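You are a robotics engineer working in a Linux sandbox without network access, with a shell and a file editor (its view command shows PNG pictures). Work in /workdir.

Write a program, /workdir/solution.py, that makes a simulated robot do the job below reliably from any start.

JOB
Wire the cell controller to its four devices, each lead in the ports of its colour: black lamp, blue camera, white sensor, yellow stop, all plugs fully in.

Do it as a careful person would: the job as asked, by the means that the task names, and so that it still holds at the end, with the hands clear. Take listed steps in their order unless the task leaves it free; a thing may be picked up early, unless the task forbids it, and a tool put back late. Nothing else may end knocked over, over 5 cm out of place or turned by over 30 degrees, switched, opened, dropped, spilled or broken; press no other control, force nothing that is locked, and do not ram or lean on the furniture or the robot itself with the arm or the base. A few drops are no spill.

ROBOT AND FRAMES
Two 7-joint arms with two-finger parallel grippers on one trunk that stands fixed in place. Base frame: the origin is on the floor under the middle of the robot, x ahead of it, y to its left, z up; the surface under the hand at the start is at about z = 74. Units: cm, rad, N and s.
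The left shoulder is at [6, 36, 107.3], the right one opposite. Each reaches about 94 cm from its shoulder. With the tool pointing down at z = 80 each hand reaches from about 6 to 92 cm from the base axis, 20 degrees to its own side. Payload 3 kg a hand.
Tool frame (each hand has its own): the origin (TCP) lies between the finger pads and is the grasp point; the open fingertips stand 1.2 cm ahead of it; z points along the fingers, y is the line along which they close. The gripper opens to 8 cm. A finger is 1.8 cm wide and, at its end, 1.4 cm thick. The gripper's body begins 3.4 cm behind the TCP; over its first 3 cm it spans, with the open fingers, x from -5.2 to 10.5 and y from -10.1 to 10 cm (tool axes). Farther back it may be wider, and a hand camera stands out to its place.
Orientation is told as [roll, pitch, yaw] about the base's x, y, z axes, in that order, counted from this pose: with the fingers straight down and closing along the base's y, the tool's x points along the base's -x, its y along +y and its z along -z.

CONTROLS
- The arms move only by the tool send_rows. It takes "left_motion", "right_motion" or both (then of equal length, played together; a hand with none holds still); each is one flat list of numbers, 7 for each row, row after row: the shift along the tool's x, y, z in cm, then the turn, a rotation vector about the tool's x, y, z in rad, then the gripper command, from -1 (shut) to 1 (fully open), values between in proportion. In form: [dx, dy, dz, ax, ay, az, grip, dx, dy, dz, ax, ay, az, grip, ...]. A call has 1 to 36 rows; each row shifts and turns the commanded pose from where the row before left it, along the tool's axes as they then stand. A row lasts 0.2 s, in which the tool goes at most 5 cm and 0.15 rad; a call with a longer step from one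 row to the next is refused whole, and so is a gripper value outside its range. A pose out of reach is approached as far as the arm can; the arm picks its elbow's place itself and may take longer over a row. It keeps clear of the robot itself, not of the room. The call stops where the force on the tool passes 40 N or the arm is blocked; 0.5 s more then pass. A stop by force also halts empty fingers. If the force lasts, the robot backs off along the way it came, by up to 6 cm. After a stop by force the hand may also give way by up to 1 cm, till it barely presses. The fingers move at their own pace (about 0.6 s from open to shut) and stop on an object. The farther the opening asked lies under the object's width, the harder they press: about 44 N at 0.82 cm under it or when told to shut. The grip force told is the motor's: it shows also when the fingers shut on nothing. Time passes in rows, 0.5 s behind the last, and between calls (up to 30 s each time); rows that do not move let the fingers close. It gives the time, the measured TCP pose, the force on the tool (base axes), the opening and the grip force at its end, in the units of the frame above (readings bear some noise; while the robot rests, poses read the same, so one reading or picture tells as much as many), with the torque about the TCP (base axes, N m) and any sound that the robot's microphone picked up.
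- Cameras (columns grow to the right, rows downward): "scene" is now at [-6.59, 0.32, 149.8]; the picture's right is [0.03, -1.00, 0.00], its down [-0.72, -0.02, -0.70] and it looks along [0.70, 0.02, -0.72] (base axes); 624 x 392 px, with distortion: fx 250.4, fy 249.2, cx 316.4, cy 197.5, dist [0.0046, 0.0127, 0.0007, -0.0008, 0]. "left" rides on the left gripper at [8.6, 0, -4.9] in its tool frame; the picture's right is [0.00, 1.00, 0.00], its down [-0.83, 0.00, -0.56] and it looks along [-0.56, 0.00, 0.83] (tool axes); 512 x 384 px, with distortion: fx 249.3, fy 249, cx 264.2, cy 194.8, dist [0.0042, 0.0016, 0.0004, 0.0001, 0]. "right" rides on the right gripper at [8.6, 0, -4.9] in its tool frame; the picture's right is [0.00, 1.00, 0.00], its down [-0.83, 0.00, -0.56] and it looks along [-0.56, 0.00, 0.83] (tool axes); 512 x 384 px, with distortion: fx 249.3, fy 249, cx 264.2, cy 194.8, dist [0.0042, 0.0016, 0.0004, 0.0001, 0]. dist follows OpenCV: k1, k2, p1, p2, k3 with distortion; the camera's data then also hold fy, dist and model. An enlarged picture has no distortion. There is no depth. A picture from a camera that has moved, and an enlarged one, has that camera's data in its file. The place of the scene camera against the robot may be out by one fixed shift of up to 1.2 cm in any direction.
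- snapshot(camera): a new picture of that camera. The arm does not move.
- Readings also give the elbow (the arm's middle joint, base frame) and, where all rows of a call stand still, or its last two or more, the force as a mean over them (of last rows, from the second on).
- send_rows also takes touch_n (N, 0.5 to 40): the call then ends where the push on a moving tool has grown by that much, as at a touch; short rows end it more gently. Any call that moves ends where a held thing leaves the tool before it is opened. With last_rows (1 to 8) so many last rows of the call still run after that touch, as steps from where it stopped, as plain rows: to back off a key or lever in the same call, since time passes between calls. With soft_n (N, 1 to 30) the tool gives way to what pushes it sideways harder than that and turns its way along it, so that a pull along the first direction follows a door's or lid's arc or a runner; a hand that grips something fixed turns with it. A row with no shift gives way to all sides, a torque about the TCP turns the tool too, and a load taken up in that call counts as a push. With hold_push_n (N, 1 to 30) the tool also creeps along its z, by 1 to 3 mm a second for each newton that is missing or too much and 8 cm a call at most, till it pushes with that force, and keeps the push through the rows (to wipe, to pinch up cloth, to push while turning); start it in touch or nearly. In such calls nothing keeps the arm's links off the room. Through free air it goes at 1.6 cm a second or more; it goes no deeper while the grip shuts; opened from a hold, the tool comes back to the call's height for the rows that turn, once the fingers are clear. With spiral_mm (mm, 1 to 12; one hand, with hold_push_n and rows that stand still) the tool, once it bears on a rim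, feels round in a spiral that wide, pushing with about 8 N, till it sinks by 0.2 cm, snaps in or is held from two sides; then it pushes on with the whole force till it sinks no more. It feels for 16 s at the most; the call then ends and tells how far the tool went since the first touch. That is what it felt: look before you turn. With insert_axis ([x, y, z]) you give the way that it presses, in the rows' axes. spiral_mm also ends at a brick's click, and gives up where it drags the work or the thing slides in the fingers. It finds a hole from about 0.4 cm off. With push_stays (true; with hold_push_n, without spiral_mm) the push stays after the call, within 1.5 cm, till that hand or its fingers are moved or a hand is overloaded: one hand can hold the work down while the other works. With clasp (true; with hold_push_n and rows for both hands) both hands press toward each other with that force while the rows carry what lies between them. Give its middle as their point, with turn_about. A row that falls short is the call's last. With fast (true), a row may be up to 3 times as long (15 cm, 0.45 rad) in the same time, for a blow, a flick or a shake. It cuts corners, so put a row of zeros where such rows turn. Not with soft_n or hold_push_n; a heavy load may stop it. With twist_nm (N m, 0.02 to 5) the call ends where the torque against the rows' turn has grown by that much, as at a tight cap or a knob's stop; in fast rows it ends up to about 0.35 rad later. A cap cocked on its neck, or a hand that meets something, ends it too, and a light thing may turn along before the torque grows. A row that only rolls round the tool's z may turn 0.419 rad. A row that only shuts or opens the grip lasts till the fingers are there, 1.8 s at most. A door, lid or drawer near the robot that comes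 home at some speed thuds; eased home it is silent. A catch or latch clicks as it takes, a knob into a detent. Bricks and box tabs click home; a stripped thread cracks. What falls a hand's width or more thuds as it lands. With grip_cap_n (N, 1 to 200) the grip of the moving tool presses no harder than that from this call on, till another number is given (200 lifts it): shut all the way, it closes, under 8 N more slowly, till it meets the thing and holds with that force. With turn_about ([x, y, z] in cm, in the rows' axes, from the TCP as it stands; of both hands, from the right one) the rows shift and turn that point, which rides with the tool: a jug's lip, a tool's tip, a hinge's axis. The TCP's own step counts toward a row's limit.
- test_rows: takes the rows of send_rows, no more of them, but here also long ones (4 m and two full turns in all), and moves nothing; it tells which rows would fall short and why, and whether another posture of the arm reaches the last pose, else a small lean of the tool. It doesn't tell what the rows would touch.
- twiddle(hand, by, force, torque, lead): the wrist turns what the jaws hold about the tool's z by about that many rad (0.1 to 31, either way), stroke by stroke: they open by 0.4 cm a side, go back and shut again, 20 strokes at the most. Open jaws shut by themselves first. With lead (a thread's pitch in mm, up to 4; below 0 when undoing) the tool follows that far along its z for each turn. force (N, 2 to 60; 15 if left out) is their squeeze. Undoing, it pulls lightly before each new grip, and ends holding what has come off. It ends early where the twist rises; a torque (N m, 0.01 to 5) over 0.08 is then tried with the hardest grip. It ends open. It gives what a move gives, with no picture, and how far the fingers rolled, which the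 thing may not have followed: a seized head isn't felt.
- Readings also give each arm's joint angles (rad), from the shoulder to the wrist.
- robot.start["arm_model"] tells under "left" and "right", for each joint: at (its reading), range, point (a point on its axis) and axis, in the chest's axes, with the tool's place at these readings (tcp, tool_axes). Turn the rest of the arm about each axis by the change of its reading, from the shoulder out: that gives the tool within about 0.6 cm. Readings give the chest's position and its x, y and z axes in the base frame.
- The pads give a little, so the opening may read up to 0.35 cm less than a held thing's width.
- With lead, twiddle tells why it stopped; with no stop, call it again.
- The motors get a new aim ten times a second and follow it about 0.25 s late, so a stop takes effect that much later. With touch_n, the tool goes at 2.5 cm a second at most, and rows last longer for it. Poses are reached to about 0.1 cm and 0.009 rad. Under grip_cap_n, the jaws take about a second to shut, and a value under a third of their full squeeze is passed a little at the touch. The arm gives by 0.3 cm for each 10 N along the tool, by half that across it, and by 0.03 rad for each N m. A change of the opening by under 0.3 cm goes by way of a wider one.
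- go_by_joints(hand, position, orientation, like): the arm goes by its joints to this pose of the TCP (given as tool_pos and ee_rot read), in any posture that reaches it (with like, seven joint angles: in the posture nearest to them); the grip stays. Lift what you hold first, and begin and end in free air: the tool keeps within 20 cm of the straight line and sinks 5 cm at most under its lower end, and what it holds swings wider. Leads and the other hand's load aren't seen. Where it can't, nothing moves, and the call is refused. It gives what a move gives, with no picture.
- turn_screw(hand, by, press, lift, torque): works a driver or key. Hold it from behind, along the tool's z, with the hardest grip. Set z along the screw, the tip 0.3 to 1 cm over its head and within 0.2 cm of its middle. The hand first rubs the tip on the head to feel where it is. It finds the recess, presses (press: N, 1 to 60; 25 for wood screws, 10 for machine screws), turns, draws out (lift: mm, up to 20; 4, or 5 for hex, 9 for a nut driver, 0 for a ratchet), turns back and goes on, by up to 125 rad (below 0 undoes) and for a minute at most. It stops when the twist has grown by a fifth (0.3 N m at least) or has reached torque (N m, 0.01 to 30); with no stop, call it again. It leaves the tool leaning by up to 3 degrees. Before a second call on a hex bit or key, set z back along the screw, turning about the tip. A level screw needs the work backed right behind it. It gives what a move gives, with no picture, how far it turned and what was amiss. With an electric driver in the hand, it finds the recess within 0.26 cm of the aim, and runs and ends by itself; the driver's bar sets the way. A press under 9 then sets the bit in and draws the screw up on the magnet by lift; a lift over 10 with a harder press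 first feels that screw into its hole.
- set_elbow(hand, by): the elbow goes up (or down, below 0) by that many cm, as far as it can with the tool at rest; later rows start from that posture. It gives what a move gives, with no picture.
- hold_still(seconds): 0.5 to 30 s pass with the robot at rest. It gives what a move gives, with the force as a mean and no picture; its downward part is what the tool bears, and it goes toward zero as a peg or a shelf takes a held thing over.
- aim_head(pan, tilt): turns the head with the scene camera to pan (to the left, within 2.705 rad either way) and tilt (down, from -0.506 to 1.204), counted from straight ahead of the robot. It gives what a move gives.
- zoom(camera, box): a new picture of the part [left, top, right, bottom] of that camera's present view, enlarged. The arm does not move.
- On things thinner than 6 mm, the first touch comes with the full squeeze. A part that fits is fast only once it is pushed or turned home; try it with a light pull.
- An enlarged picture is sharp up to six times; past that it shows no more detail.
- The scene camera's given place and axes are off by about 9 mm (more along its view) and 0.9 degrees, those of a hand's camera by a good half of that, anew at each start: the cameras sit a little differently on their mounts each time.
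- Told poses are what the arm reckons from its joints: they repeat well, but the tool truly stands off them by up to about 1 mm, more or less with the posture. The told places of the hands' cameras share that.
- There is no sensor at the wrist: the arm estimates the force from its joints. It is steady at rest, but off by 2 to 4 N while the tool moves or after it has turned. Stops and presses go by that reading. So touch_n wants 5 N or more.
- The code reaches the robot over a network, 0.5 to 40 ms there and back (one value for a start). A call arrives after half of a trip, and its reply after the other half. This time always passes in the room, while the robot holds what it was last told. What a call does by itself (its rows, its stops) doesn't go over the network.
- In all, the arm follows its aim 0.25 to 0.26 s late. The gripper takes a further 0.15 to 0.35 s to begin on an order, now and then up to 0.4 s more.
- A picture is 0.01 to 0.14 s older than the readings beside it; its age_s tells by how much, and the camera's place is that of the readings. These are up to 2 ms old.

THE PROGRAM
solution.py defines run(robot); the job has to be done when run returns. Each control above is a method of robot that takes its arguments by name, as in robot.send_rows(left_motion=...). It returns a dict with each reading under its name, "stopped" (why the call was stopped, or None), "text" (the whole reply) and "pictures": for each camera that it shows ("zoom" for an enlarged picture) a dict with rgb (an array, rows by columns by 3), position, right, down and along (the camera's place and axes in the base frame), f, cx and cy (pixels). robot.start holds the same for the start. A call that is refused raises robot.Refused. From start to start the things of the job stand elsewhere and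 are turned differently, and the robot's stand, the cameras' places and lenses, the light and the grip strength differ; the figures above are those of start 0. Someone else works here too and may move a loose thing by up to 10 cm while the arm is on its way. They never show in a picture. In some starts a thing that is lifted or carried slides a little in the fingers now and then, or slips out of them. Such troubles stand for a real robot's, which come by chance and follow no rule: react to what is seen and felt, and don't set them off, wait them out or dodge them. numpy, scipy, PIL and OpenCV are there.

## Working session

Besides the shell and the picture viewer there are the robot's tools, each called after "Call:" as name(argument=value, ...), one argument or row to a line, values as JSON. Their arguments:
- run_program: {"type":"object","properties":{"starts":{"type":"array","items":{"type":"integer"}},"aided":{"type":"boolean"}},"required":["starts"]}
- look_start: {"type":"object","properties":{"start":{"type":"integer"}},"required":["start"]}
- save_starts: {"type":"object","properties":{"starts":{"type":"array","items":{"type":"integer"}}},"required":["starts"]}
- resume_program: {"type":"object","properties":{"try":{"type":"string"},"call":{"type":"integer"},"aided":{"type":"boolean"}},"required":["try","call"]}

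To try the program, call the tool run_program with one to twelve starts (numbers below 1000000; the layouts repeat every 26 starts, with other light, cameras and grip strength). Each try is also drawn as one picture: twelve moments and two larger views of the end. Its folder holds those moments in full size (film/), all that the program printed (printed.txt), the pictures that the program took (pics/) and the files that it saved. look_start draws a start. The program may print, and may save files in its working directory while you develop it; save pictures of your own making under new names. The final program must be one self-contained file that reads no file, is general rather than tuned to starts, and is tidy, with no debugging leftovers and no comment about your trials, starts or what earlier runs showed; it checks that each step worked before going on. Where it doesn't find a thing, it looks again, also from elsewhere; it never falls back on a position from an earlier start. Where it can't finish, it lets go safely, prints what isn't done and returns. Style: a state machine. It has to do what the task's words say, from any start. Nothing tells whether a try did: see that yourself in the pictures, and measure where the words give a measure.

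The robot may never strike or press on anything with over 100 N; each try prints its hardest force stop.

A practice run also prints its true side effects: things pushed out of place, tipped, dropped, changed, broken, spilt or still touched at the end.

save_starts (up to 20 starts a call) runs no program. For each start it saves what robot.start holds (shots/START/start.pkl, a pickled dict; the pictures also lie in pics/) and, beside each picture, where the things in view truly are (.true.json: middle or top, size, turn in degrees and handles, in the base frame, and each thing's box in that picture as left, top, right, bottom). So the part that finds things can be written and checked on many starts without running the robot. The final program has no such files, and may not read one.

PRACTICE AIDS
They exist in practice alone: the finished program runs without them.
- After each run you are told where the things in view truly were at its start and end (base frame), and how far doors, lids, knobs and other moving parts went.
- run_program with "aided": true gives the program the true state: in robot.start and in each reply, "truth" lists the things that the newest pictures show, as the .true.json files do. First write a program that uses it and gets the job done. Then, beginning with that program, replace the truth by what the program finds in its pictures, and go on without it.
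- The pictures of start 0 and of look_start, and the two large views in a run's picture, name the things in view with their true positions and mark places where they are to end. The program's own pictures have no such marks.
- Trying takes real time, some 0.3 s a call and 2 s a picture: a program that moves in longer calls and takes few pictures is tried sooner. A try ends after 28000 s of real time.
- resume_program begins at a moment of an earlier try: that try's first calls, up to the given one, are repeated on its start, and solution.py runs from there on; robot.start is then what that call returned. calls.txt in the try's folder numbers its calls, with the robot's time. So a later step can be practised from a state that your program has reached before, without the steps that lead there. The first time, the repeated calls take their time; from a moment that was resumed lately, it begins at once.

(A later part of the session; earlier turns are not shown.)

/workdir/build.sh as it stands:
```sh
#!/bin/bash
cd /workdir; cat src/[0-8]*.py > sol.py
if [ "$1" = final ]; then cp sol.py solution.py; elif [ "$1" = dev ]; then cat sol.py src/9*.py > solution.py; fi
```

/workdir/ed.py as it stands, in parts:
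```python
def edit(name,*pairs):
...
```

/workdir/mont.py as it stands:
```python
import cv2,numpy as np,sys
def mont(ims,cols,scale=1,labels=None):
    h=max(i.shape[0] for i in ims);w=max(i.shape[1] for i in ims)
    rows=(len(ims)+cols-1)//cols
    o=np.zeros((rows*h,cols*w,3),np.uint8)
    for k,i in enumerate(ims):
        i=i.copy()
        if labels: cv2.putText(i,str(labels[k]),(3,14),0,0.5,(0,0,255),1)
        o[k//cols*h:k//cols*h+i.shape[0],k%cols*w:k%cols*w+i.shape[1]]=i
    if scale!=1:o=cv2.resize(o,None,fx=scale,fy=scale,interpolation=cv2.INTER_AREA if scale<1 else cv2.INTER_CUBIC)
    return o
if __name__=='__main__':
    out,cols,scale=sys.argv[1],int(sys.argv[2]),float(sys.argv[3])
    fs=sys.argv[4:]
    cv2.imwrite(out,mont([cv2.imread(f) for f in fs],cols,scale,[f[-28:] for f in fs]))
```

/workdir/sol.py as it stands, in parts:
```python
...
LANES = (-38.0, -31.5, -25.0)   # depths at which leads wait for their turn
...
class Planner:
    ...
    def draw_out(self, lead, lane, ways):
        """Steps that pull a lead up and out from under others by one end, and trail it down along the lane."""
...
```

```bash
cd /workdir && cat src/20_ports.py src/30_survey.py src/40_plugs.py
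```

```text
# ---------------------------------------------------------------- ports

@dataclass(eq=False)
class Port:
    colour: str
    style: str
    position: np.ndarray
    filled: bool = False


# style: colours of the housing, the label's outline, the label and the hole; half size of the hole.
LABEL_STYLES = {
    "black": ((68, 72, 74), (165, 165, 160), (45, 42, 34), (35, 32, 26), (0.3, 0.3)),
    "blue": ((68, 72, 74), (165, 165, 160), (38, 72, 150), (35, 32, 26), (0.65, 0.45)),
    "white": ((68, 72, 74), (175, 175, 170), (180, 178, 168), (35, 32, 26), (0.68, 0.3)),
    "yellow": ((68, 72, 74), (165, 165, 160), (190, 145, 25), (35, 32, 26), (0.35, 0.35)),
    "yellow on yellow": ((175, 130, 20), (70, 55, 20), (185, 140, 25), (35, 32, 26), (0.35, 0.35)),
}


def label_template(style, pixel):
    """A drawing of a port's label as seen squarely, with pixels of the given size."""
    housing, outline, label, hole, hole_half = LABEL_STYLES[style]
    fine = 5
    reach = [int(round((half + 0.25) / pixel)) for half in LABEL_HALF]
    u, v = np.meshgrid(*[(np.arange((2 * n + 1) * fine) - (n * fine + fine // 2)) * pixel / fine for n in reach])

    def outside(half, radius):
        du, dv = np.abs(u) - half[0] + radius, np.abs(v) - half[1] + radius
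        return np.hypot(np.maximum(du, 0), np.maximum(dv, 0)) + np.minimum(np.maximum(du, dv), 0) - radius

    from_label = outside(LABEL_HALF, 0.3)
    from_hole = outside(hole_half, hole_half[0] if style.split()[0] in ROUND_TIPS else 0.0)
    image = np.empty(u.shape + (3,), np.float32)
    image[:] = housing
    image[from_label < 0] = outline
    image[from_label < -0.06] = label
    image[from_hole < 0.08] = (120, 118, 110)
    image[from_hole < 0] = hole
    image = cv2.GaussianBlur(image, (0, 0), 0.06 * fine / pixel)
    return cv2.resize(image, None, fx=1 / fine, fy=1 / fine, interpolation=cv2.INTER_AREA)


class LabelSearch:
    """Compares a strip of the devices' front plane in one view with the label drawings."""

    def __init__(self, view, row, sides, heights, pixel):
        self.row, self.pixel = row, pixel
        self.pad = pad = [int(round((half + 0.25) / pixel)) for half in LABEL_HALF]
        count = [int(round((high - low) / pixel)) + 1 for low, high in (sides, heights)]
        self.corner = np.array([sides[0], heights[0]])
        side, height = np.meshgrid(*[low + np.arange(-p, n + p) * pixel for low, p, n in zip(self.corner, pad, count)])
        grid = row.point(0.0, side, height)
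        self.strip = view.sample(grid)
        whole = cv2.erode(view.shows(grid).astype(np.uint8), np.ones((2 * pad[1] + 1, 2 * pad[0] + 1), np.uint8))
        self.whole = whole[pad[1]:-pad[1], pad[0]:-pad[0]]

    def scores(self, template):
        return cv2.matchTemplate(self.strip, template, cv2.TM_CCOEFF_NORMED) * self.whole

    def has_colour(self, colour, i, j):
        ring = self.strip[i + self.pad[1], j + self.pad[0] + np.round(np.array([-1.2, -1.1, 1.1, 1.2]) / self.pixel).astype(int)]
        red, _, blue = ring.mean(0) + 5
        kind = "blue" if blue > 1.5 * red else "yellow" if red > 2.2 * blue else "plain"
        return kind == (colour if colour in ("blue", "yellow") else "plain")

    def place(self, scores, i, j):
        """The point of a peak of the scores, refined between the pixels."""
        def offset(line, k):
            if not 0 < k < len(line) - 1:
                return 0.0
            return float(np.clip((line[k + 1] - line[k - 1]) / (4 * line[k] - 2 * line[k - 1] - 2 * line[k + 1] + 1e-9), -1, 1))
        side, height = self.corner + self.pixel * np.array([j + offset(scores[i], j), i + offset(scores[:, j], i)])
        return self.row.point(0.0, side, height)


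def row_through(points):
    points = np.asarray(points)
    slope, _ = np.polyfit(points[:, 1], points[:, 0], 1)
    return Row(points.mean(0) - PORT_HEIGHT * UP, -np.arctan(slope))


def distinct(hits):
    """The best of the (score, port) pairs, with no label twice and no more than two of a colour."""
    chosen = []
    for score, port in sorted(hits, key=lambda hit: -hit[0]):
        if sum(other.colour == port.colour for _, other in chosen) < 2 and all(
                abs(other.position[1] - port.position[1]) > (6 if other.colour == port.colour else 2.5) for _, other in chosen):
            chosen.append((score, port))
    return chosen


def labels_in_row(view):
    """(score, port) pairs for the blue, white and yellow labels that stand in one row in the view."""
    pixel, hits = 0.125, []
    templates = {style: label_template(style, pixel) for style in LABEL_STYLES if style != "black"}
    for ahead in np.arange(55.0, 96.0, 2.0):
        search = LabelSearch(view, Row(np.array([ahead, 0.0, TABLE_Z]), 0.0), (-60, 60),
                             (PORT_HEIGHT - 1.5, PORT_HEIGHT + 1.5), pixel)
        for style, template in templates.items():
            scores, colour = search.scores(template), style.split()[0]
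            for i, j in np.argwhere((scores > 0.55) & (scores == ndimage.maximum_filter(scores, 15))):
                if search.has_colour(colour, i, j):
                    position = view.slide_to(search.place(scores, i, j), TABLE_Z + PORT_HEIGHT)
                    hits.append((scores[i, j], Port(colour, style, position)))
    best = [port.position for _, port in sorted(hits, key=lambda hit: -hit[0])[:12]]
    rows = [row_through([a, b]) for a, b in product(best, best) if a[1] - b[1] > 8]
    choices = [distinct([hit for hit in hits if abs(row.local(hit[1].position)[0]) < 0.6]) for row in rows]
    return max(choices, key=lambda chosen: sum((score - 0.5) ** 2 for score, _ in chosen), default=[])


def spot_ports(views):
    """The blue, white and yellow ports, roughly, anywhere within the arms' reach."""
    return [port for _, port in distinct([hit for view in views for hit in labels_in_row(view)])]


def sight_ports(view, row, ports, leeway):
    """For each port that the view shows well: its index, its pixel and the error to expect there."""
    pixel, sightings = 0.05, []
    for index, port in enumerate(ports):
        way = port.position - view.position
        if np.linalg.norm(way) > 0.16 * view.focal[0] or way @ heading(row.yaw) < 0.5 * np.linalg.norm(way):
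            continue
        _, side, height = row.local(port.position)
        search = LabelSearch(view, row, (side - leeway, side + leeway), (height - leeway, height + leeway), pixel)
        scores = search.scores(label_template(port.style, pixel))
        i, j = np.unravel_index(scores.argmax(), scores.shape)
        inner = min(i, j) > 0 and search.whole[i - 1:i + 2, j - 1:j + 2].sum() == 9
        if inner and scores[i, j] > (0.4 if leeway < 1 else 0.65) and search.has_colour(port.colour, i, j):
            sightings.append((index, view.project(search.place(scores, i, j)), 0.25 if scores[i, j] > 0.75 else 0.5))
    return sightings


def adjust(shots, sightings, ports):
    """Solves for the hand cameras' mounting errors and the ports' places on one level line."""
    start = row_through([port.position for port in ports])
    sides = [start.local(port.position)[1] for port in ports]

    def unpack(x):
        row = Row(start.point(x[12], 0.0, x[13]), start.yaw + x[14])
        return (dict(zip(HANDS, (x[:6], x[6:12]))), row.point(0.0, x[15:15 + len(ports)], PORT_HEIGHT),
                x[15 + len(ports):].reshape(-1, 3))

    def misfit(x):
        errors, places, arm_errors = unpack(x)
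        parts = []
        for (hand, view), seen, arm_error in zip(shots, sightings, arm_errors):
            pixels = view.corrected(errors[hand]).project(places + arm_error)
            parts += [(pixels[index] - pixel) / sigma for index, pixel, sigma in seen]
        return np.concatenate(parts)

    def cost(x):
        return np.concatenate([misfit(x), x[:12] / np.tile([0.5] * 3 + [0.01] * 3, 2), x[15 + len(ports):] / 0.04])

    x = np.concatenate([np.zeros(15), sides, np.zeros(3 * len(shots))])
    x = least_squares(cost, x, x_scale="jac", max_nfev=5).x
    x = least_squares(cost, x, x_scale="jac", max_nfev=12, loss="soft_l1", f_scale=2.0, ftol=1e-4).x
    errors, places, _ = unpack(x)
    return errors, [replace(port, position=place) for port, place in zip(ports, places)], np.median(np.abs(misfit(x)))


def find_black_ports(views, row, ports):
    """The black labels are faint: their evidence is added up over all the calibrated views."""
    pixel, total, count = 0.05, 0.0, 0.0
    template = label_template("black", pixel)
    for view in views:
        search = LabelSearch(view, row, (-55, 55), (PORT_HEIGHT - 0.1, PORT_HEIGHT + 0.1), pixel)
        sides = -55 + pixel * np.arange(search.whole.shape[1])
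        near = np.linalg.norm(row.point(0.0, sides, PORT_HEIGHT) - view.position, axis=1) < 36
        total = total + near * ndimage.maximum_filter1d(search.scores(template).max(0), 5)
        count = count + near * search.whole.max(0)
    scores, found = total / (count + 0.5), []
    for _ in range(2):
        for port in ports + found:
            scores[np.abs(sides - row.local(port.position)[1]) < 4] = 0
        if scores.max() > 0.2:
            found.append(Port("black", "black", row.point(0.0, sides[scores.argmax()], PORT_HEIGHT)))
    return found


def calibrate(shots, ports):
    """From (hand, view) pairs and rough ports: the cameras' errors and all ports, or None."""
    errors = {hand: np.zeros(6) for hand in HANDS}
    for leeway in (3.5, 2.0, 0.4):
        row = row_through([port.position for port in ports])
        views = [view.corrected(errors[hand]) for hand, view in shots]
        if leeway < 1:
            ports = ports + find_black_ports(views, row, ports)
        sightings = [sight_ports(view, row, ports, leeway) for view in views]
        if sum(map(len, sightings)) < 2 * len(shots):
            return None
        errors, ports, misfit = adjust(shots, sightings, ports)
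    seen = {index for found in sightings for index, _, _ in found}
    return (errors, ports) if len(seen) == 2 * len(COLOURS) and misfit < 2 else None



# ---------------------------------------------------------------- leads

def head_camera_error(views, row, ports):
    """The head camera's mounting error, from the ports that its views show, or None."""
    error = np.zeros(6)
    for leeway in (5.0, 0.6):
        sightings = [sight_ports(view.corrected(error), row, ports, leeway) for view in views]
        if len({index for seen in sightings for index, _, _ in seen}) < 4:
            return None

        def cost(x):
            parts = [(view.corrected(x).project(ports[index].position) - pixel) / sigma
                     for view, seen in zip(views, sightings) for index, pixel, sigma in seen]
            return np.concatenate(parts + [x / [0.5, 0.5, 0.9, 0.012, 0.012, 0.012]])

        error = least_squares(cost, error, x_scale="jac", loss="soft_l1", f_scale=2.0).x
    return error


def ramp(value, low, high):
    return np.clip((value - low) / (high - low), 0, 1)


def colour_evidence(rgb, table_rgb, close=False):
    """For each lead colour, how much each pixel looks like it (0 to 1), judged against the table."""
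    red, _, blue = np.moveaxis(np.log((rgb + 6) / (table_rgb + 6)), -1, 0).astype(np.float32)
    coolness = blue - red
    beside = cv2.dilate(coolness, np.ones((3, 3), np.uint8))
    if close:
        white = ramp(coolness, 0.03, 0.14) * ramp(red, -0.75, -0.5)
        black = ramp(3 * coolness - red, 0.95, 1.35) * ramp(red, -0.3, -0.5)
    else:
        white = ramp(coolness, 0.08, 0.24) * ramp(red, -0.4, -0.15)
        black = ramp(coolness - red, 0.5, 0.9) * ramp(blue, -0.2, -0.45)
    return {"blue": ramp(coolness, 0.5, 1.0) * ramp(blue, -0.9, -0.6),
            "yellow": ramp(coolness, -0.25, -0.9) * ramp(red, -1.1, -0.8),
            "white": white * ramp(beside, 0.9, 0.7),
            "black": black * ramp(np.abs(coolness), 1.0, 0.75)}


def table_colour(rgb, on_table, blur):
    """The colour that the bare table has at each pixel, soft shadows included."""
    usual = np.median(rgb[on_table][::7], axis=0)
    bare = on_table & (sum(colour_evidence(rgb, usual).values()) < 0.5)
    bare = cv2.erode(bare.astype(np.float32), np.ones((5, 5), np.uint8))[..., None]
    return ((cv2.GaussianBlur(rgb * bare, (0, 0), blur) + 0.002 * usual)
            / (cv2.GaussianBlur(bare, (0, 0), blur)[..., None] + 0.002))


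@dataclass(eq=False)
class Lead:
    """A lead as it lies: its line from the middle of one plug to that of the other."""
    colour: str
    line: np.ndarray
    ports: list          # for either end, the port that it is in, or None
    hidden: dict         # for each other colour, the points at which that shows instead

    def from_end(self, end):
        return self.line[::-1] if end else self.line

    def yaws(self, end):
        """Along the line from that end: the way that points toward it, without jumps."""
        way = -ndimage.gaussian_filter1d(np.gradient(self.from_end(end), axis=0), 1.0 / LINE_STEP, axis=0)
        return np.unwrap(np.arctan2(way[:, 1], way[:, 0]))

    def lies_under(self, other):
        return other is not self and (cKDTree(other.line).query(self.hidden[other.colour])[0] < 1.2).any()

    def end_alongside(self, other):
        """The end that points the same way as the other lead's first end, where the two run together."""
        gaps, nearest = cKDTree(other.line).query(self.line)
        return int(np.cos(self.yaws(0) - other.yaws(0)[nearest])[gaps < 1.5].sum() < 0)

    @property
    def loose_ends(self):
        return [end for end, port in enumerate(self.ports) if port is None]


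class TableMap:
    """The table in front of the devices as seen from above, put together from several views."""
    PIXEL = 0.2

    def __init__(self, views, row):
        self.row = row
        self.depth, self.side = np.meshgrid(np.arange(-WORK_DEPTH - 3, 1.0, self.PIXEL),
                                            np.arange(-WORK_SIDE - 14, WORK_SIDE + 14, self.PIXEL), indexing="ij")
        self.points = row.point(self.depth, self.side, 0.5)
        self.rgb = np.zeros(self.points.shape, np.float32)
        inside = np.zeros(self.depth.shape)
        for view in views:
            pixels = view.project(self.points)
            margin = np.minimum(pixels, np.array(view.rgb.shape[1::-1]) - 1 - pixels).min(-1)
            self.rgb[margin > inside] = view.sample(self.points)[margin > inside]
            inside = np.maximum(inside, margin)
        self.seen = inside > 0
        on_table = self.seen & (self.depth < -0.6)
        evidence = colour_evidence(self.rgb, table_colour(self.rgb, on_table, 15))
        self.evidence = {colour: value * (self.seen if colour in ("white", "blue") else on_table)
                         for colour, value in evidence.items()}

    def plugs(self, colour):
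        """The cells of blobs of that colour and of a plug body's size, the plainest first."""
        radius = self.PIXEL * np.hypot(*np.mgrid[-18:19, -18:19])
        disc, ring = radius < 1.45, (radius > 2.6) & (radius < 3.6)
        cover = cv2.filter2D(self.evidence[colour], -1, disc / disc.sum() - ring / ring.sum(), borderType=cv2.BORDER_CONSTANT)
        cover, cells = cv2.GaussianBlur(cover, (0, 0), 1.5), []
        while len(cells) < 5 and cover.max() > 0.38:
            cells.append(np.unravel_index(cover.argmax(), cover.shape))
            cover[np.linalg.norm(self.points - self.points[cells[-1]], axis=-1) < 2.5] = 0
        return cells

    def cable_at(self, port):
        """The cell where a cable of its colour comes out from in front of the port, or None."""
        near = (np.abs(self.side - self.row.local(port.position)[1]) < 3) & (np.abs(self.depth + 2) < 0.7)
        strip = cv2.blur(self.evidence[port.colour], (1, 7)) * near
        return np.unravel_index(strip.argmax(), strip.shape) if strip.max() > 0.5 else None

    def ways_to(self, colour, cell):
        """For every cell, the cost and the next cell of the cheapest way there along that colour or under other leads."""
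        own = cv2.GaussianBlur(self.evidence[colour], (0, 0), 1.0)
        cost = (1 / (own + 0.15 * np.max(list(self.evidence.values()), axis=0) + 0.02)).ravel()
        index = np.arange(own.size).reshape(own.shape)
        steps = [(index[:, :-1], index[:, 1:], 1.0), (index[:-1], index[1:], 1.0),
                 (index[:-1, :-1], index[1:, 1:], 1.4), (index[:-1, 1:], index[1:, :-1], 1.4)]
        here, there, length = (np.concatenate([np.broadcast_to(step[k], step[0].shape).ravel() for step in steps])
                               for k in range(3))
        graph = coo_matrix((length * (cost[here] + cost[there]), (here, there)), shape=(own.size,) * 2)
        return dijkstra(graph.tocsr(), directed=False, indices=index[cell], return_predecessors=True)

    def trace(self, colour, first, last):
        _, onward = self.ways_to(colour, last)
        way = [np.ravel_multi_index(first, self.depth.shape)]
        while onward[way[-1]] >= 0:
            way.append(onward[way[-1]])
        return np.unravel_index(way, self.depth.shape)

    def lead(self, colour, filled):
        """The lead of that colour, given the ports that it is in, or None where it isn't seen whole."""
        for plugs in combinations(self.plugs(colour), 2 - len(filled)):
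            lead = self.lead_between(colour, filled, [self.cable_at(port) for port in filled] + list(plugs))
            if lead:
                return lead
        return None

    def part_of_lead(self, colour, filled):
        """As much of a lead as can be followed from one end, where its other plug doesn't show."""
        for cell in filter(None, [self.cable_at(port) for port in filled] or self.plugs(colour)):
            cost = self.ways_to(colour, cell)[0].reshape(self.depth.shape)
            gain = np.linalg.norm(self.points - self.points[cell], axis=-1) - cost / 40
            lead = self.lead_between(colour, filled, [cell, np.unravel_index(gain.argmax(), gain.shape)], 25)
            if lead:
                return lead
        return None

    def lead_between(self, colour, filled, ends, leeway=10):
        cells = self.trace(colour, *ends)
        points = self.points[cells]
        points[1:-1] = ndimage.gaussian_filter1d(points, 2.0, axis=0, mode="nearest")[1:-1]
        run = np.concatenate([[0], np.cumsum(np.linalg.norm(np.diff(points, axis=0), axis=1))])
        bare = sum(self.evidence.values())[cells] < 0.2
        if abs(run[-1] - LEAD_LENGTH) > leeway or self.evidence[colour][cells].mean() < 0.4 or bare.mean() > 0.1:
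            return None
        stations = np.linspace(0, run[-1], int(round(run[-1] / LINE_STEP)) + 1)
        line = np.stack([np.interp(stations, run, values) for values in points.T], -1)
        stiff = int((PLUG_HALF[0] + BOOT_LENGTH) / LINE_STEP) + 2
        for part in (line[:stiff], line[-stiff:]):
            part[:] = np.linspace(part[0], part[-1], stiff)
        hidden = self.evidence[colour][cells] < 0.25
        places = {other: points[hidden & (self.evidence[other][cells] > 0.5)] for other in COLOURS if other != colour}
        return Lead(colour, line, list(filled) + [None] * (2 - len(filled)), places)


# ---------------------------------------------------------------- plugs

def plug_outline_parts():
    """Corner points of the plug's convex parts: its body, with the edges broken, and its boot."""
    signs = np.array(list(product((-1, 1), repeat=3)))
    body = np.concatenate([signs * (PLUG_HALF - 0.01 - 0.12 * (1 - axis)) for axis in np.eye(3)])
    around = np.linspace(0, 2 * np.pi, 12, endpoint=False)
    boot = np.array([(x, radius * np.cos(a), radius * np.sin(a)) for a in around
                     for x, radius in ((-PLUG_HALF[0], 0.55), (-PLUG_HALF[0] - BOOT_LENGTH, 0.35))])
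    return body, boot


PLUG_PARTS = plug_outline_parts()


def plug_mask(view, plug):
    mask = np.zeros(view.rgb.shape[:2], np.uint8)
    for part in PLUG_PARTS:
        hull = cv2.convexHull(np.round(16 * view.project(plug.points(part))).astype(np.int32))
        cv2.fillConvexPoly(mask, hull, 1, shift=4)
    return mask


def fit_plug(view, colour, guess):
    """The pose of a plug that lies near the guess, from its outline, or None if it isn't there."""
    around = guess.position + np.stack(np.meshgrid(np.arange(-4, 4, 0.2), np.arange(-4, 4, 0.2), [-0.7]), -1)[:, :, 0]
    table = np.median(view.sample(around)[view.shows(around)], axis=0)
    likeness = colour_evidence(cv2.GaussianBlur(view.rgb, (0, 0), 1.0), table, close=True)
    others = np.max([value for name, value in likeness.items() if name != colour], axis=0)
    evidence = likeness[colour] - 0.5 + 0.4 * others * (1 - likeness[colour])

    def moved(change):
        return Pose(guess.position + (change[0], change[1], 0), guess.yaw + change[2])

    def cost(change):
        mask = plug_mask(view, moved(change))
        return -cv2.mean(evidence, mask)[0] * cv2.countNonZero(mask)

    shifts = np.arange(-1.5, 1.6, 0.5)
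    change = np.array(min(product(shifts, shifts, [0.0]), key=cost))
    for size in (0.3, 0.1):
        change = minimize(cost, change, method="Nelder-Mead",
                          options={"initial_simplex": change + size * np.eye(4, 3), "xatol": 0.004, "fatol": 2.0}).x
    return moved(change) if cv2.mean(evidence, plug_mask(view, moved(change)))[0] > 0.15 else None
```

```bash
cd /workdir && cat ed.py lg.sh last.sh rs.py; ls runs | tail -30
```

```text
def edit(name,*pairs):
    import glob
    p=glob.glob(f'/workdir/src/{name}*')[0];s=open(p).read()
    for a,b in zip(pairs[::2],pairs[1::2]):
        if '…' in a:
            x,y=a.split('…');i=s.index(x);j=s.index(y,i+len(x)) if y else len(s);assert s.count(x)==1,x
            s=s[:i]+b+s[j:]
        else:
            assert s.count(a)==1,(s.count(a),a);s=s.replace(a,b)
    open(p,'w').write(s)
#!/bin/bash
grep -v -E "^errors|^ports|^ \[|  fit \[" $1/log.txt | sed -E 's/ +/ /g; s/row 2 it sank and bears again, or is held fro//; s/the (left|right) tool went since the first touch/went/' | cut -c1-${2:-150}
#!/bin/bash
d=$(ls -d runs/*_start$1 | tail -1); ./lg.sh $d 140; python3 mont.py v/a.png ${2:-4} ${3:-0.7} $d/map*.png
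import sys,pickle,glob,re,os
run,call,steps=sys.argv[1],int(sys.argv[2]),sys.argv[3]
os.system('./build.sh dev')
d=pickle.load(open('runs/%s/%03d_state.pkl'%(run,call),'rb'))
R=dict(errors={k:v.tolist() for k,v in d['errors'].items()},ports=[dict(p,position=p['position'].tolist(),filled=bool(p['filled'])) for p in d['ports']])
s=open('solution.py').read().replace('RESUME = None','RESUME = %r'%R)
s=re.sub(r'MOST_STEPS = \d+\ndef run','MOST_STEPS = %s\ndef run'%steps,s);open('solution.py','w').write(s)
007_start13
007_start2
007_start3
008_start0
009_start0
009_start2
010_start0
011_start1
011_start13
011_start14
011_start15
012_start13
013_start13
013_start3
014_start30
014_start31
014_start32
014_start33
014_start35
014_start38
014_start42
014_start43
014_start45
014_start46
018_start31
019_start46
020_start46
021_start46
022_start46
023_start46
```

```bash
cd /workdir && python3 - <<'E'
from ed import edit
edit('50',"miss[:3].max() < 0.8 and","miss[:3].max() < 1.4 and")
edit('60',"yield from self.draw_out(lead, lane, ways)","yield from self.draw_out(lead, max(lane, LANES[1]), ways)")
E
./build.sh dev && python3 -c "import solution" && echo ok
```

```text
ok
```

Call:
run_program(
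  starts=[59,60,62,63,70,73,74,75,76,77,72,65],
  aided=true,
)

```text
start 59: the program ran to its end; ended at 473 s after 288 calls; force stops 0; side effects: none; picture: runs/024_start59/film.png
truly, at the start (base frame, cm): yellow lead middle [49.7, -4.0, 74.3]; yellow plug middle [50.3, 21.0, 74.7], turned -2.0 degrees; yellow plug middle [48.8, -29.0, 74.7], turned 178.0 degrees; blue lead middle [55.1, 8.0, 74.3]; blue plug middle [51.3, 31.8, 74.7], turned 10.0 degrees; blue plug middle [59.3, -15.8, 74.7], turned -170.0 degrees; black lead middle [73.8, -2.9, 74.3]; black plug middle [74.6, 21.1, 74.7], turned -2.0 degrees; black plug middle [72.7, -26.8, 74.7], turned 178.0 degrees; white lead middle [68.3, 2.1, 74.3]; white plug middle [70.6, 25.9, 74.7], turned -5.0 degrees; white plug middle [66.4, -21.8, 74.7], turned 175.0 degrees
truly, at the end (base frame, cm): yellow lead middle [64.5, -16.5, 76.3]; yellow plug middle [76.5, -3.0, 78.0], turned -90.0 degrees; yellow plug middle [76.5, -30.0, 78.0], turned -90.0 degrees; blue lead middle [63.3, 14.8, 75.9]; blue plug middle [75.6, 20.0, 78.0], turned -90.0 degrees; blue plug middle [75.6, 8.7, 78.0], turned -90.0 degrees; black lead middle [64.6, 16.5, 75.9]; black plug middle [75.4, 30.0, 78.0], turned -90.0 degrees; black plug middle [75.5, 3.0, 78.0], turned -90.0 degrees; white lead middle [63.4, -14.5, 75.8]; white plug middle [75.4, -8.6, 78.0], turned -90.0 degrees; white plug middle [75.5, -20.0, 78.0], turned -90.0 degrees; palm cover middle [57.0, -52.9, 74.4], turned -2.0 degrees; thumb nut middle [67.5, -51.5, 74.7], turned 90.0 degrees; gripper palm middle [55.7, -65.0, 76.0], turned -87.0 degrees; thumb nut middle [73.7, -51.5, 74.7], turned 90.0 degrees
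All eight plugs are in.
steps 17 setbacks 0

start 60: the program ran to its end; ended at 427 s after 248 calls; force stops 0; side effects: none; picture: runs/024_start60/film.png
truly, at the start (base frame, cm): yellow lead middle [51.9, 14.0, 74.3]; yellow plug middle [51.6, 39.0, 74.7], turned 0.0 degrees; yellow plug middle [51.8, -11.0, 74.7], turned -180.0 degrees; blue lead middle [55.7, 5.8, 74.3]; blue plug middle [54.4, 29.9, 74.7], turned 3.0 degrees; blue plug middle [57.2, -18.3, 74.7], turned -177.0 degrees; black lead middle [62.9, -5.7, 74.3]; black plug middle [63.8, 18.3, 74.7], turned -3.0 degrees; black plug middle [61.6, -29.6, 74.7], turned 177.0 degrees; white lead middle [69.1, 4.2, 74.3]; white plug middle [70.0, 28.1, 74.7], turned -2.0 degrees; white plug middle [68.5, -19.7, 74.7], turned 178.0 degrees; thumb nut middle [67.5, -46.5, 74.7], turned 90.0 degrees; palm cover middle [57.0, -47.9, 74.4], turned -2.0 degrees
truly, at the end (base frame, cm): yellow lead middle [64.5, -11.5, 76.3]; yellow plug middle [76.5, 2.0, 78.0], turned -90.0 degrees; yellow plug middle [76.5, -25.0, 78.0], turned -90.0 degrees; blue lead middle [63.3, 19.8, 75.9]; blue plug middle [75.6, 25.0, 77.9], turned -90.0 degrees; blue plug middle [75.6, 13.7, 78.1], turned -90.0 degrees; black lead middle [64.5, 21.5, 75.9]; black plug middle [75.4, 35.0, 78.0], turned -90.0 degrees; black plug middle [75.5, 8.0, 78.0], turned -90.0 degrees; white lead middle [63.4, -9.4, 75.8]; white plug middle [75.4, -3.6, 78.1], turned -91.0 degrees; white plug middle [75.4, -15.0, 78.0], turned -89.0 degrees; palm cover middle [57.0, -47.9, 74.4], turned -2.0 degrees; gripper palm middle [55.7, -60.0, 76.0], turned -87.0 degrees; thumb nut middle [67.5, -46.5, 74.7],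 turned 90.0 degrees; left gripper finger middle [69.8, -54.9, 75.6], turned -90.0 degrees
All eight plugs are in.
steps 14 setbacks 0

start 62: the program ran to its end; ended at 475 s after 281 calls; force stops 0; side effects: none; picture: runs/024_start62/film.png
truly, at the start (base frame, cm): yellow lead middle [62.3, -17.8, 74.3]; yellow plug middle [60.7, 7.2, 74.7], turned 3.0 degrees; yellow plug middle [63.7, -42.8, 74.7], turned -177.0 degrees; blue lead middle [57.8, -9.0, 74.3]; blue plug middle [57.9, 15.1, 74.7], turned 0.0 degrees; blue plug middle [58.1, -33.2, 74.7], turned -180.0 degrees; black lead middle [64.4, 4.5, 74.3]; black plug middle [63.3, 28.5, 74.7], turned 2.0 degrees; black plug middle [65.1, -19.4, 74.7], turned -178.0 degrees; white lead middle [68.3, -6.3, 74.3]; white plug middle [67.4, 17.6, 74.7], turned 3.0 degrees; white plug middle [69.6, -30.2, 74.7], turned -177.0 degrees
truly, at the end (base frame, cm): yellow lead middle [64.5, -21.5, 76.2]; yellow plug middle [76.5, -8.0, 78.0], turned -90.0 degrees; yellow plug middle [76.5, -35.0, 78.0], turned -90.0 degrees; blue lead middle [63.3, 9.8, 76.0]; blue plug middle [75.6, 15.0, 78.0], turned -90.0 degrees; blue plug middle [75.6, 3.7, 78.1], turned -90.0 degrees; black lead middle [64.5, 11.5, 76.0]; black plug middle [75.4, 25.0, 78.0], turned -90.0 degrees; black plug middle [75.4, -2.0, 78.1], turned -90.0 degrees; white lead middle [63.4, -19.4, 75.7]; white plug middle [75.5, -13.6, 78.0], turned -90.0 degrees; white plug middle [75.4, -25.0, 78.0], turned -90.0 degrees; palm cover middle [57.0, -57.9, 74.4], turned -2.0 degrees; thumb nut middle [67.5, -56.5, 74.7], turned 90.0 degrees; gripper palm middle [55.7, -70.0, 76.0], turned -87.0 degrees; thumb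 nut middle [73.7, -56.5, 74.7], turned 90.0 degrees
All eight plugs are in.
steps 16 setbacks 0

start 63: the program ran to its end; ended at 504 s after 295 calls; force stops 0; side effects: none; picture: runs/024_start63/film.png
truly, at the start (base frame, cm): yellow lead middle [48.7, 1.0, 74.3]; yellow plug middle [50.6, 25.9, 74.7], turned -5.0 degrees; yellow plug middle [46.4, -23.9, 74.7], turned 175.0 degrees; blue lead middle [57.3, -4.5, 74.3]; blue plug middle [56.2, 19.6, 74.7], turned 3.0 degrees; blue plug middle [58.8, -28.6, 74.7], turned -177.0 degrees; black lead middle [64.4, 8.3, 74.3]; black plug middle [63.4, 32.2, 74.7], turned 2.0 degrees; black plug middle [65.1, -15.7, 74.7], turned -178.0 degrees; white lead middle [72.7, 9.7, 74.3]; white plug middle [75.8, 33.5, 74.7], turned -7.0 degrees; white plug middle [70.0, -14.1, 74.7], turned 173.0 degrees; thumb nut middle [67.5, -51.5, 74.7], turned 90.0 degrees; palm cover middle [57.0, -52.9, 74.4], turned -2.0 degrees; thumb nut middle [73.7, -51.5, 74.7], turned 90.0 degrees; left gripper finger middle [69.8, -59.9, 75.6], turned -90.0 degrees
truly, at the end (base frame, cm): yellow lead middle [64.5, -16.5, 76.3]; yellow plug middle [76.5, -3.0, 78.0], turned -90.0 degrees; yellow plug middle [76.5, -30.0, 78.0], turned -90.0 degrees; blue lead middle [63.3, 14.7, 76.0]; blue plug middle [75.6, 20.0, 78.0], turned -90.0 degrees; blue plug middle [75.6, 8.7, 78.1], turned -90.0 degrees; black lead middle [64.5, 16.5, 76.0]; black plug middle [75.4, 30.0, 78.0], turned -90.0 degrees; black plug middle [75.5, 3.0, 78.0], turned -90.0 degrees; white lead middle [63.4, -14.4, 75.8]; white plug middle [75.4, -8.6, 78.1], turned -91.0 degrees; white plug middle [75.4, -20.0, 78.0], turned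 -89.0 degrees; palm cover middle [57.0, -52.9, 74.4], turned -2.0 degrees; thumb nut middle [67.5, -51.5, 74.7], turned 90.0 degrees; gripper palm middle [55.7, -65.0, 76.0], turned -87.0 degrees; thumb nut middle [73.7, -51.5, 74.7], turned 90.0 degrees
All eight plugs are in.
steps 17 setbacks 0

start 70: the program ran to its end; ended at 475 s after 281 calls; force stops 0; side effects: none; picture: runs/024_start70/film.png
truly, at the start (base frame, cm): yellow lead middle [54.3, -2.8, 74.3]; yellow plug middle [55.6, 22.1, 74.7], turned -3.0 degrees; yellow plug middle [52.6, -27.8, 74.7], turned 177.0 degrees; blue lead middle [58.3, 2.8, 74.3]; blue plug middle [60.1, 26.9, 74.7], turned -1.0 degrees; blue plug middle [56.5, -21.3, 74.7], turned 176.0 degrees; black lead middle [61.6, 11.2, 74.3]; black plug middle [61.1, 35.2, 74.7], turned 5.0 degrees; black plug middle [61.8, -12.8, 74.7], turned -179.0 degrees; white lead middle [71.4, 16.2, 74.3]; white plug middle [70.7, 40.1, 74.7], turned 2.0 degrees; white plug middle [72.4, -7.8, 74.7], turned -178.0 degrees; palm cover middle [57.0, -47.9, 74.4], turned -2.0 degrees
truly, at the end (base frame, cm): yellow lead middle [64.5, -11.5, 76.3]; yellow plug middle [76.5, 2.0, 78.0], turned -90.0 degrees; yellow plug middle [76.5, -25.0, 78.0], turned -90.0 degrees; blue lead middle [63.3, 19.8, 75.9]; blue plug middle [75.6, 25.0, 78.0], turned -90.0 degrees; blue plug middle [75.6, 13.7, 78.0], turned -90.0 degrees; black lead middle [64.5, 21.5, 75.9]; black plug middle [75.4, 35.0, 78.0], turned -90.0 degrees; black plug middle [75.5, 8.0, 78.0], turned -90.0 degrees; white lead middle [63.4, -9.5, 75.8]; white plug middle [75.4, -3.6, 78.0], turned -90.0 degrees; white plug middle [75.4,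 -15.0, 78.0], turned -89.0 degrees; palm cover middle [57.0, -47.9, 74.4], turned -2.0 degrees; gripper palm middle [55.7, -60.0, 76.0], turned -87.0 degrees; thumb nut middle [67.5, -46.5, 74.7], turned 90.0 degrees; left gripper finger middle [69.8, -54.9, 75.6], turned -90.0 degrees
All eight plugs are in.
steps 16 setbacks 0

start 73: the program ran to its end; ended at 523 s after 321 calls; force stops 0; side effects: none; picture: runs/024_start73/film.png
truly, at the start (base frame, cm): yellow lead middle [54.2, -7.1, 74.3]; yellow plug middle [49.4, 17.4, 74.7], turned 11.0 degrees; yellow plug middle [58.8, -31.7, 74.7], turned -169.0 degrees; blue lead middle [71.6, -11.8, 74.3]; blue plug middle [75.6, 12.0, 74.7], turned -9.0 degrees; blue plug middle [68.1, -35.7, 74.7], turned 171.0 degrees; black lead middle [67.9, 9.1, 74.4]; black plug middle [62.4, 32.3, 74.7], turned 13.0 degrees; black plug middle [75.6, -13.4, 74.7], turned -158.0 degrees; white lead middle [70.8, 5.3, 74.4]; white plug middle [74.7, 28.9, 74.7], turned -9.0 degrees; white plug middle [67.2, -18.3, 74.7], turned 173.0 degrees; palm cover middle [57.0, -52.9, 74.4], turned -2.0 degrees
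truly, at the end (base frame, cm): yellow lead middle [64.5, -16.5, 76.3]; yellow plug middle [76.5, -3.0, 78.0], turned -90.0 degrees; yellow plug middle [76.5, -30.0, 78.0], turned -90.0 degrees; blue lead middle [63.4, 14.6, 75.8]; blue plug middle [75.6, 20.0, 78.0], turned -90.0 degrees; blue plug middle [75.6, 8.7, 78.0], turned -90.0 degrees; black lead middle [64.5, 16.5, 76.3]; black plug middle [75.5, 30.0, 78.0], turned -90.0 degrees; black plug middle [75.5, 3.0, 78.0], turned -90.0 degrees; white lead middle [63.4, -14.5, 75.8]; white plug middle [75.4, -8.7, 78.0], turned -90.0 degrees; white plug middle [75.4, -20.0, 78.0], turned -89.0 degrees; palm cover middle [57.0, -52.9, 74.4], turned -2.0 degrees; thumb nut middle [67.5, -51.5, 74.7], turned 90.0 degrees; gripper palm middle [55.7, -65.0, 76.0], turned -87.0 degrees; thumb nut middle [73.7, -51.5, 74.7], turned 90.0 degrees
All eight plugs are in.
steps 18 setbacks 0

start 74: the program ran to its end; ended at 510 s after 292 calls; force stops 0; side effects: none; picture: runs/024_start74/film.png
truly, at the start (base frame, cm): yellow lead middle [57.9, -11.4, 74.3]; yellow plug middle [61.0, 13.4, 74.7], turned -7.0 degrees; yellow plug middle [54.5, -36.2, 74.7], turned 173.0 degrees; blue lead middle [54.6, 2.9, 74.3]; blue plug middle [54.1, 27.0, 74.7], turned 4.0 degrees; blue plug middle [53.3, -21.2, 74.7], turned 173.0 degrees; black lead middle [74.3, -7.3, 74.3]; black plug middle [76.0, 16.6, 74.7], turned -4.0 degrees; black plug middle [72.2, -31.2, 74.7], turned 175.0 degrees; white lead middle [68.4, 11.9, 74.3]; white plug middle [69.6, 35.8, 74.7], turned -2.0 degrees; white plug middle [67.6, -12.0, 74.7], turned 178.0 degrees
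truly, at the end (base frame, cm): yellow lead middle [64.5, -16.5, 76.2]; yellow plug middle [76.5, -3.0, 78.0], turned -91.0 degrees; yellow plug middle [76.5, -30.0, 78.0], turned -90.0 degrees; blue lead middle [63.3, 14.7, 76.0]; blue plug middle [75.6, 20.0, 78.1], turned -90.0 degrees; blue plug middle [75.6, 8.7, 78.0], turned -90.0 degrees; black lead middle [64.5, 16.5, 76.0]; black plug middle [75.5, 30.0, 78.0], turned -90.0 degrees; black plug middle [75.5, 3.0, 78.0], turned -90.0 degrees; white lead middle [63.4, -14.5, 75.8]; white plug middle [75.4, -8.7, 78.0], turned -90.0 degrees; white plug middle [75.4, -20.0, 78.0], turned -89.0 degrees; palm cover middle [57.0, -52.9, 74.4], turned -2.0 degrees; thumb nut middle [67.5, -51.5, 74.7], turned 90.0 degrees; gripper palm middle [55.7, -65.0, 76.0], turned -87.0 degrees; thumb nut middle [73.7, -51.5, 74.7], turned 90.0 degrees
All eight plugs are in.
steps 17 setbacks 0

start 75: the program ran to its end; ended at 530 s after 321 calls; force stops 0; side effects: none; picture: runs/024_start75/film.png
truly, at the start (base frame, cm): yellow lead middle [51.2, -14.4, 74.3]; yellow plug middle [44.6, 9.7, 74.7], turned 15.0 degrees; yellow plug middle [57.5, -38.6, 74.7], turned -165.0 degrees; blue lead middle [53.9, -6.2, 74.3]; blue plug middle [50.9, 17.7, 74.7], turned 8.0 degrees; blue plug middle [57.3, -30.2, 74.7], turned -172.0 degrees; black lead middle [69.7, 4.0, 74.3]; black plug middle [63.5, 27.1, 74.7], turned 17.0 degrees; black plug middle [75.6, -19.3, 74.7], turned -165.0 degrees; white lead middle [65.4, -4.2, 74.3]; white plug middle [64.1, 19.7, 74.7], turned 4.0 degrees; white plug middle [67.1, -28.1, 74.7], turned -177.0 degrees; palm cover middle [57.0, -57.9, 74.4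], turned -2.0 degrees; thumb nut middle [67.5, -56.5, 74.7], turned 90.0 degrees; thumb nut middle [73.7, -56.5, 74.7], turned 90.0 degrees
truly, at the end (base frame, cm): yellow lead middle [64.5, -21.5, 76.3]; yellow plug middle [76.5, -8.0, 78.0], turned -90.0 degrees; yellow plug middle [76.5, -35.0, 78.0], turned -90.0 degrees; blue lead middle [63.2, 10.1, 76.2]; blue plug middle [75.6, 15.0, 78.0], turned -90.0 degrees; blue plug middle [75.6, 3.7, 77.9], turned -90.0 degrees; black lead middle [64.5, 11.5, 76.4]; black plug middle [75.5, 25.0, 78.0], turned 39.0 degrees; black plug middle [75.5, -2.0, 78.0], turned -135.0 degrees; white lead middle [63.4, -19.5, 75.8]; white plug middle [75.4, -13.7, 78.0], turned -90.0 degrees; white plug middle [75.4, -25.0, 78.0], turned -90.0 degrees; palm cover middle [57.0, -57.9, 74.4], turned -2.0 degrees; thumb nut middle [67.5, -56.5, 74.7], turned 90.0 degrees; gripper palm middle [55.7, -70.0, 76.0], turned -87.0 degrees; thumb nut middle [73.7, -56.5, 74.7], turned 90.0 degrees
All eight plugs are in.
steps 18 setbacks 0

start 76: the program ran to its end; ended at 450 s after 262 calls; force stops 0; side effects: none; picture: runs/024_start76/film.png
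truly, at the start (base frame, cm): yellow lead middle [50.9, -3.0, 74.3]; yellow plug middle [50.2, 22.0, 74.7], turned 1.0 degrees; yellow plug middle [51.2, -28.0, 74.7], turned -179.0 degrees; blue lead middle [60.0, 6.2, 74.3]; blue plug middle [62.4, 30.2, 74.7], turned -5.0 degrees; blue plug middle [58.0, -17.9, 74.7], turned 175.0 degrees; black lead middle [68.5, -4.4, 74.3]; black plug middle [62.9, 18.9, 74.7], turned 13.0 degrees; black plug middle [73.8, -27.8, 74.7], turned -167.0 degrees; white lead middle [66.7, -5.6, 74.4]; white plug middle [72.4, 17.5, 74.7], turned -5.0 degrees; white plug middle [61.3, -28.6, 74.7], turned 174.0 degrees
truly, at the end (base frame, cm): yellow lead middle [64.6, -21.5, 75.9]; yellow plug middle [76.5, -8.0, 78.0], turned -90.0 degrees; yellow plug middle [76.5, -35.0, 78.0], turned -90.0 degrees; blue lead middle [63.3, 9.8, 75.9]; blue plug middle [75.6, 15.0, 78.0], turned -90.0 degrees; blue plug middle [75.6, 3.7, 78.0], turned -90.0 degrees; black lead middle [64.6, 11.5, 75.9]; black plug middle [75.5, 25.0, 78.0], turned -90.0 degrees; black plug middle [75.5, -2.0, 78.0], turned -90.0 degrees; white lead middle [63.3, -19.7, 76.0]; white plug middle [75.4, -13.7, 78.0], turned -90.0 degrees; white plug middle [75.4, -25.0, 78.0], turned -90.0 degrees; palm cover middle [57.0, -57.9, 74.4], turned -2.0 degrees; thumb nut middle [67.5, -56.5, 74.7], turned 90.0 degrees; gripper palm middle [55.7, -70.0, 76.0], turned -87.0 degrees; thumb nut middle [73.7, -56.5, 74.7], turned 90.0 degrees
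All eight plugs are in.
steps 14 setbacks 0

start 77: the program ran to its end; ended at 483 s after 288 calls; force stops 0; side effects: none; picture: runs/024_start77/film.png
truly, at the start (base frame, cm): yellow lead middle [55.0, -3.3, 74.3]; yellow plug middle [55.8, 21.7, 74.7], turned -2.0 degrees; yellow plug middle [53.8, -28.2, 74.7], turned 178.0 degrees; blue lead middle [71.6, 14.0, 74.3]; blue plug middle [71.4, 38.1, 74.7], turned 1.0 degrees; blue plug middle [72.5, -10.1, 74.8], turned -177.0 degrees; black lead middle [60.3, -0.2, 74.3]; black plug middle [60.1, 23.8, 74.7], turned 0.0 degrees; black plug middle [60.1, -24.2, 74.7], turned 180.0 degrees; white lead middle [72.3, 0.3, 74.3]; white plug middle [74.5, 24.1, 74.7], turned -5.0 degrees; white plug middle [70.7, -23.5, 74.7], turned 178.0 degrees; palm cover middle [57.0, -47.9, 74.4], turned -2.0 degrees; thumb nut middle [67.5, -46.5, 74.7], turned 90.0 degrees; thumb nut middle [73.7, -46.5, 74.7], turned 90.0 degrees
truly, at the end (base frame, cm): yellow lead middle [64.5, -11.5, 76.1]; yellow plug middle [76.5, 2.0, 78.0], turned -90.0 degrees; yellow plug middle [76.5, -25.0, 78.0], turned -90.0 degrees; blue lead middle [63.4, 19.6, 75.7]; blue plug middle [75.6, 25.1, 78.0], turned -90.0 degrees; blue plug middle [75.6, 13.7, 78.0], turned -90.0 degrees; black lead middle [64.5, 21.6, 76.2]; black plug middle [75.4, 35.0, 78.0], turned -90.0 degrees; black plug middle [75.5, 8.0, 78.1], turned -90.0 degrees; white lead middle [63.4, -9.5, 75.6]; white plug middle [75.4, -3.6, 77.9], turned -90.0 degrees; white plug middle [75.4, -15.0, 78.0], turned -90.0 degrees; palm cover middle [57.0, -47.9, 74.4], turned -2.0 degrees; gripper palm middle [55.7, -60.0, 76.0], turned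 -87.0 degrees; thumb nut middle [67.5, -46.5, 74.7], turned 90.0 degrees; left gripper finger middle [69.8, -54.9, 75.6], turned -90.0 degrees
All eight plugs are in.
steps 17 setbacks 0

start 72: the program ran to its end; ended at 529 s after 323 calls; force stops 0; side effects: none; picture: runs/024_start72/film.png
truly, at the start (base frame, cm): yellow lead middle [49.8, 5.8, 74.3]; yellow plug middle [48.0, 30.7, 74.7], turned 4.0 degrees; yellow plug middle [51.3, -19.1, 74.7], turned -176.0 degrees; blue lead middle [69.6, 10.7, 74.3]; blue plug middle [67.5, 34.7, 74.7], turned 5.0 degrees; blue plug middle [71.9, -13.4, 74.7], turned -175.0 degrees; black lead middle [68.4, -7.2, 74.3]; black plug middle [62.8, 16.1, 74.7], turned 13.0 degrees; black plug middle [73.8, -30.6, 74.7], turned -167.0 degrees; white lead middle [67.4, -1.0, 74.3]; white plug middle [69.6, 22.8, 74.7], turned -5.0 degrees; white plug middle [65.5, -24.9, 74.7], turned 175.0 degrees; thumb nut middle [67.5, -51.5, 74.7], turned 90.0 degrees
truly, at the end (base frame, cm): yellow lead middle [64.4, -16.6, 76.9]; yellow plug middle [76.5, -3.0, 78.0], turned -90.0 degrees; yellow plug middle [76.5, -30.0, 78.0], turned -90.0 degrees; blue lead middle [63.4, 14.5, 75.8]; blue plug middle [75.6, 20.0, 78.0], turned -90.0 degrees; blue plug middle [75.6, 8.7, 78.1], turned -90.0 degrees; black lead middle [64.5, 16.6, 76.2]; black plug middle [75.5, 30.0, 78.0], turned -90.0 degrees; black plug middle [75.5, 3.0, 78.0], turned -90.0 degrees; white lead middle [63.1, -14.3, 76.5]; white plug middle [75.4, -20.0, 78.0], turned 90.0 degrees; white plug middle [75.4, -8.7, 78.0], turned 90.0 degrees; palm cover middle [57.0, -52.9, 74.4], turned -2.0 degrees; thumb nut middle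 [67.5, -51.5, 74.7], turned 90.0 degrees; gripper palm middle [55.7, -65.0, 76.0], turned -87.0 degrees; thumb nut middle [73.7, -51.5, 74.7], turned 90.0 degrees
take_hold: the white plug isn't where it was seen
take_hold: the white plug isn't where it was seen
All eight plugs are in.
steps 18 setbacks 2

start 65: the program ran to its end; ended at 498 s after 295 calls; force stops 0; side effects: none; picture: runs/024_start65/film.png
truly, at the start (base frame, cm): yellow lead middle [67.4, -12.9, 74.3]; yellow plug middle [73.3, 11.4, 74.7], turned -16.0 degrees; yellow plug middle [61.2, -37.2, 74.7], turned 169.0 degrees; blue lead middle [64.0, -6.7, 74.4]; blue plug middle [60.3, 17.1, 74.7], turned 9.0 degrees; blue plug middle [69.1, -30.3, 74.7], turned -168.0 degrees; black lead middle [69.3, 7.6, 74.4]; black plug middle [74.6, 30.8, 74.7], turned -9.0 degrees; black plug middle [59.3, -13.8, 74.7], turned 141.0 degrees; white lead middle [72.4, -1.4, 74.3]; white plug middle [71.9, 22.5, 74.8], turned 7.0 degrees; white plug middle [72.5, -25.3, 74.7], turned -180.0 degrees; palm cover middle [57.0, -52.9, 74.4], turned -2.0 degrees; thumb nut middle [67.5, -51.5, 74.7], turned 90.0 degrees; thumb nut middle [73.7, -51.5, 74.7], turned 90.0 degrees; left gripper finger middle [69.8, -59.9, 75.6], turned -90.0 degrees
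truly, at the end (base frame, cm): yellow lead middle [64.5, -16.5, 76.2]; yellow plug middle [76.5, -3.0, 78.0], turned -90.0 degrees; yellow plug middle [76.5, -30.0, 78.0], turned -90.0 degrees; blue lead middle [63.4, 14.6, 75.6]; blue plug middle [75.6, 20.0, 78.0], turned -90.0 degrees; blue plug middle [75.6, 8.7, 78.0], turned -90.0 degrees; black lead middle [64.5, 16.3, 76.0]; black plug middle [75.5, 30.0, 78.0], turned -90.0 degrees; black plug middle [75.4, 3.0, 77.9], turned -90.0 degrees; white lead middle [63.4, -14.5, 75.8]; white plug middle [75.4, -8.7, 78.0], turned -90.0 degrees; white plug middle [75.4, -20.0, 78.0], turned -89.0 degrees; palm cover middle [57.0, -52.9, 74.4], turned -2.0 degrees; thumb nut middle [67.5, -51.5, 74.7], turned 90.0 degrees; gripper palm middle [55.7, -65.0, 76.0], turned -87.0 degrees; thumb nut middle [73.7, -51.5, 74.7], turned 90.0 degrees
All eight plugs are in.
steps 17 setbacks 0
```

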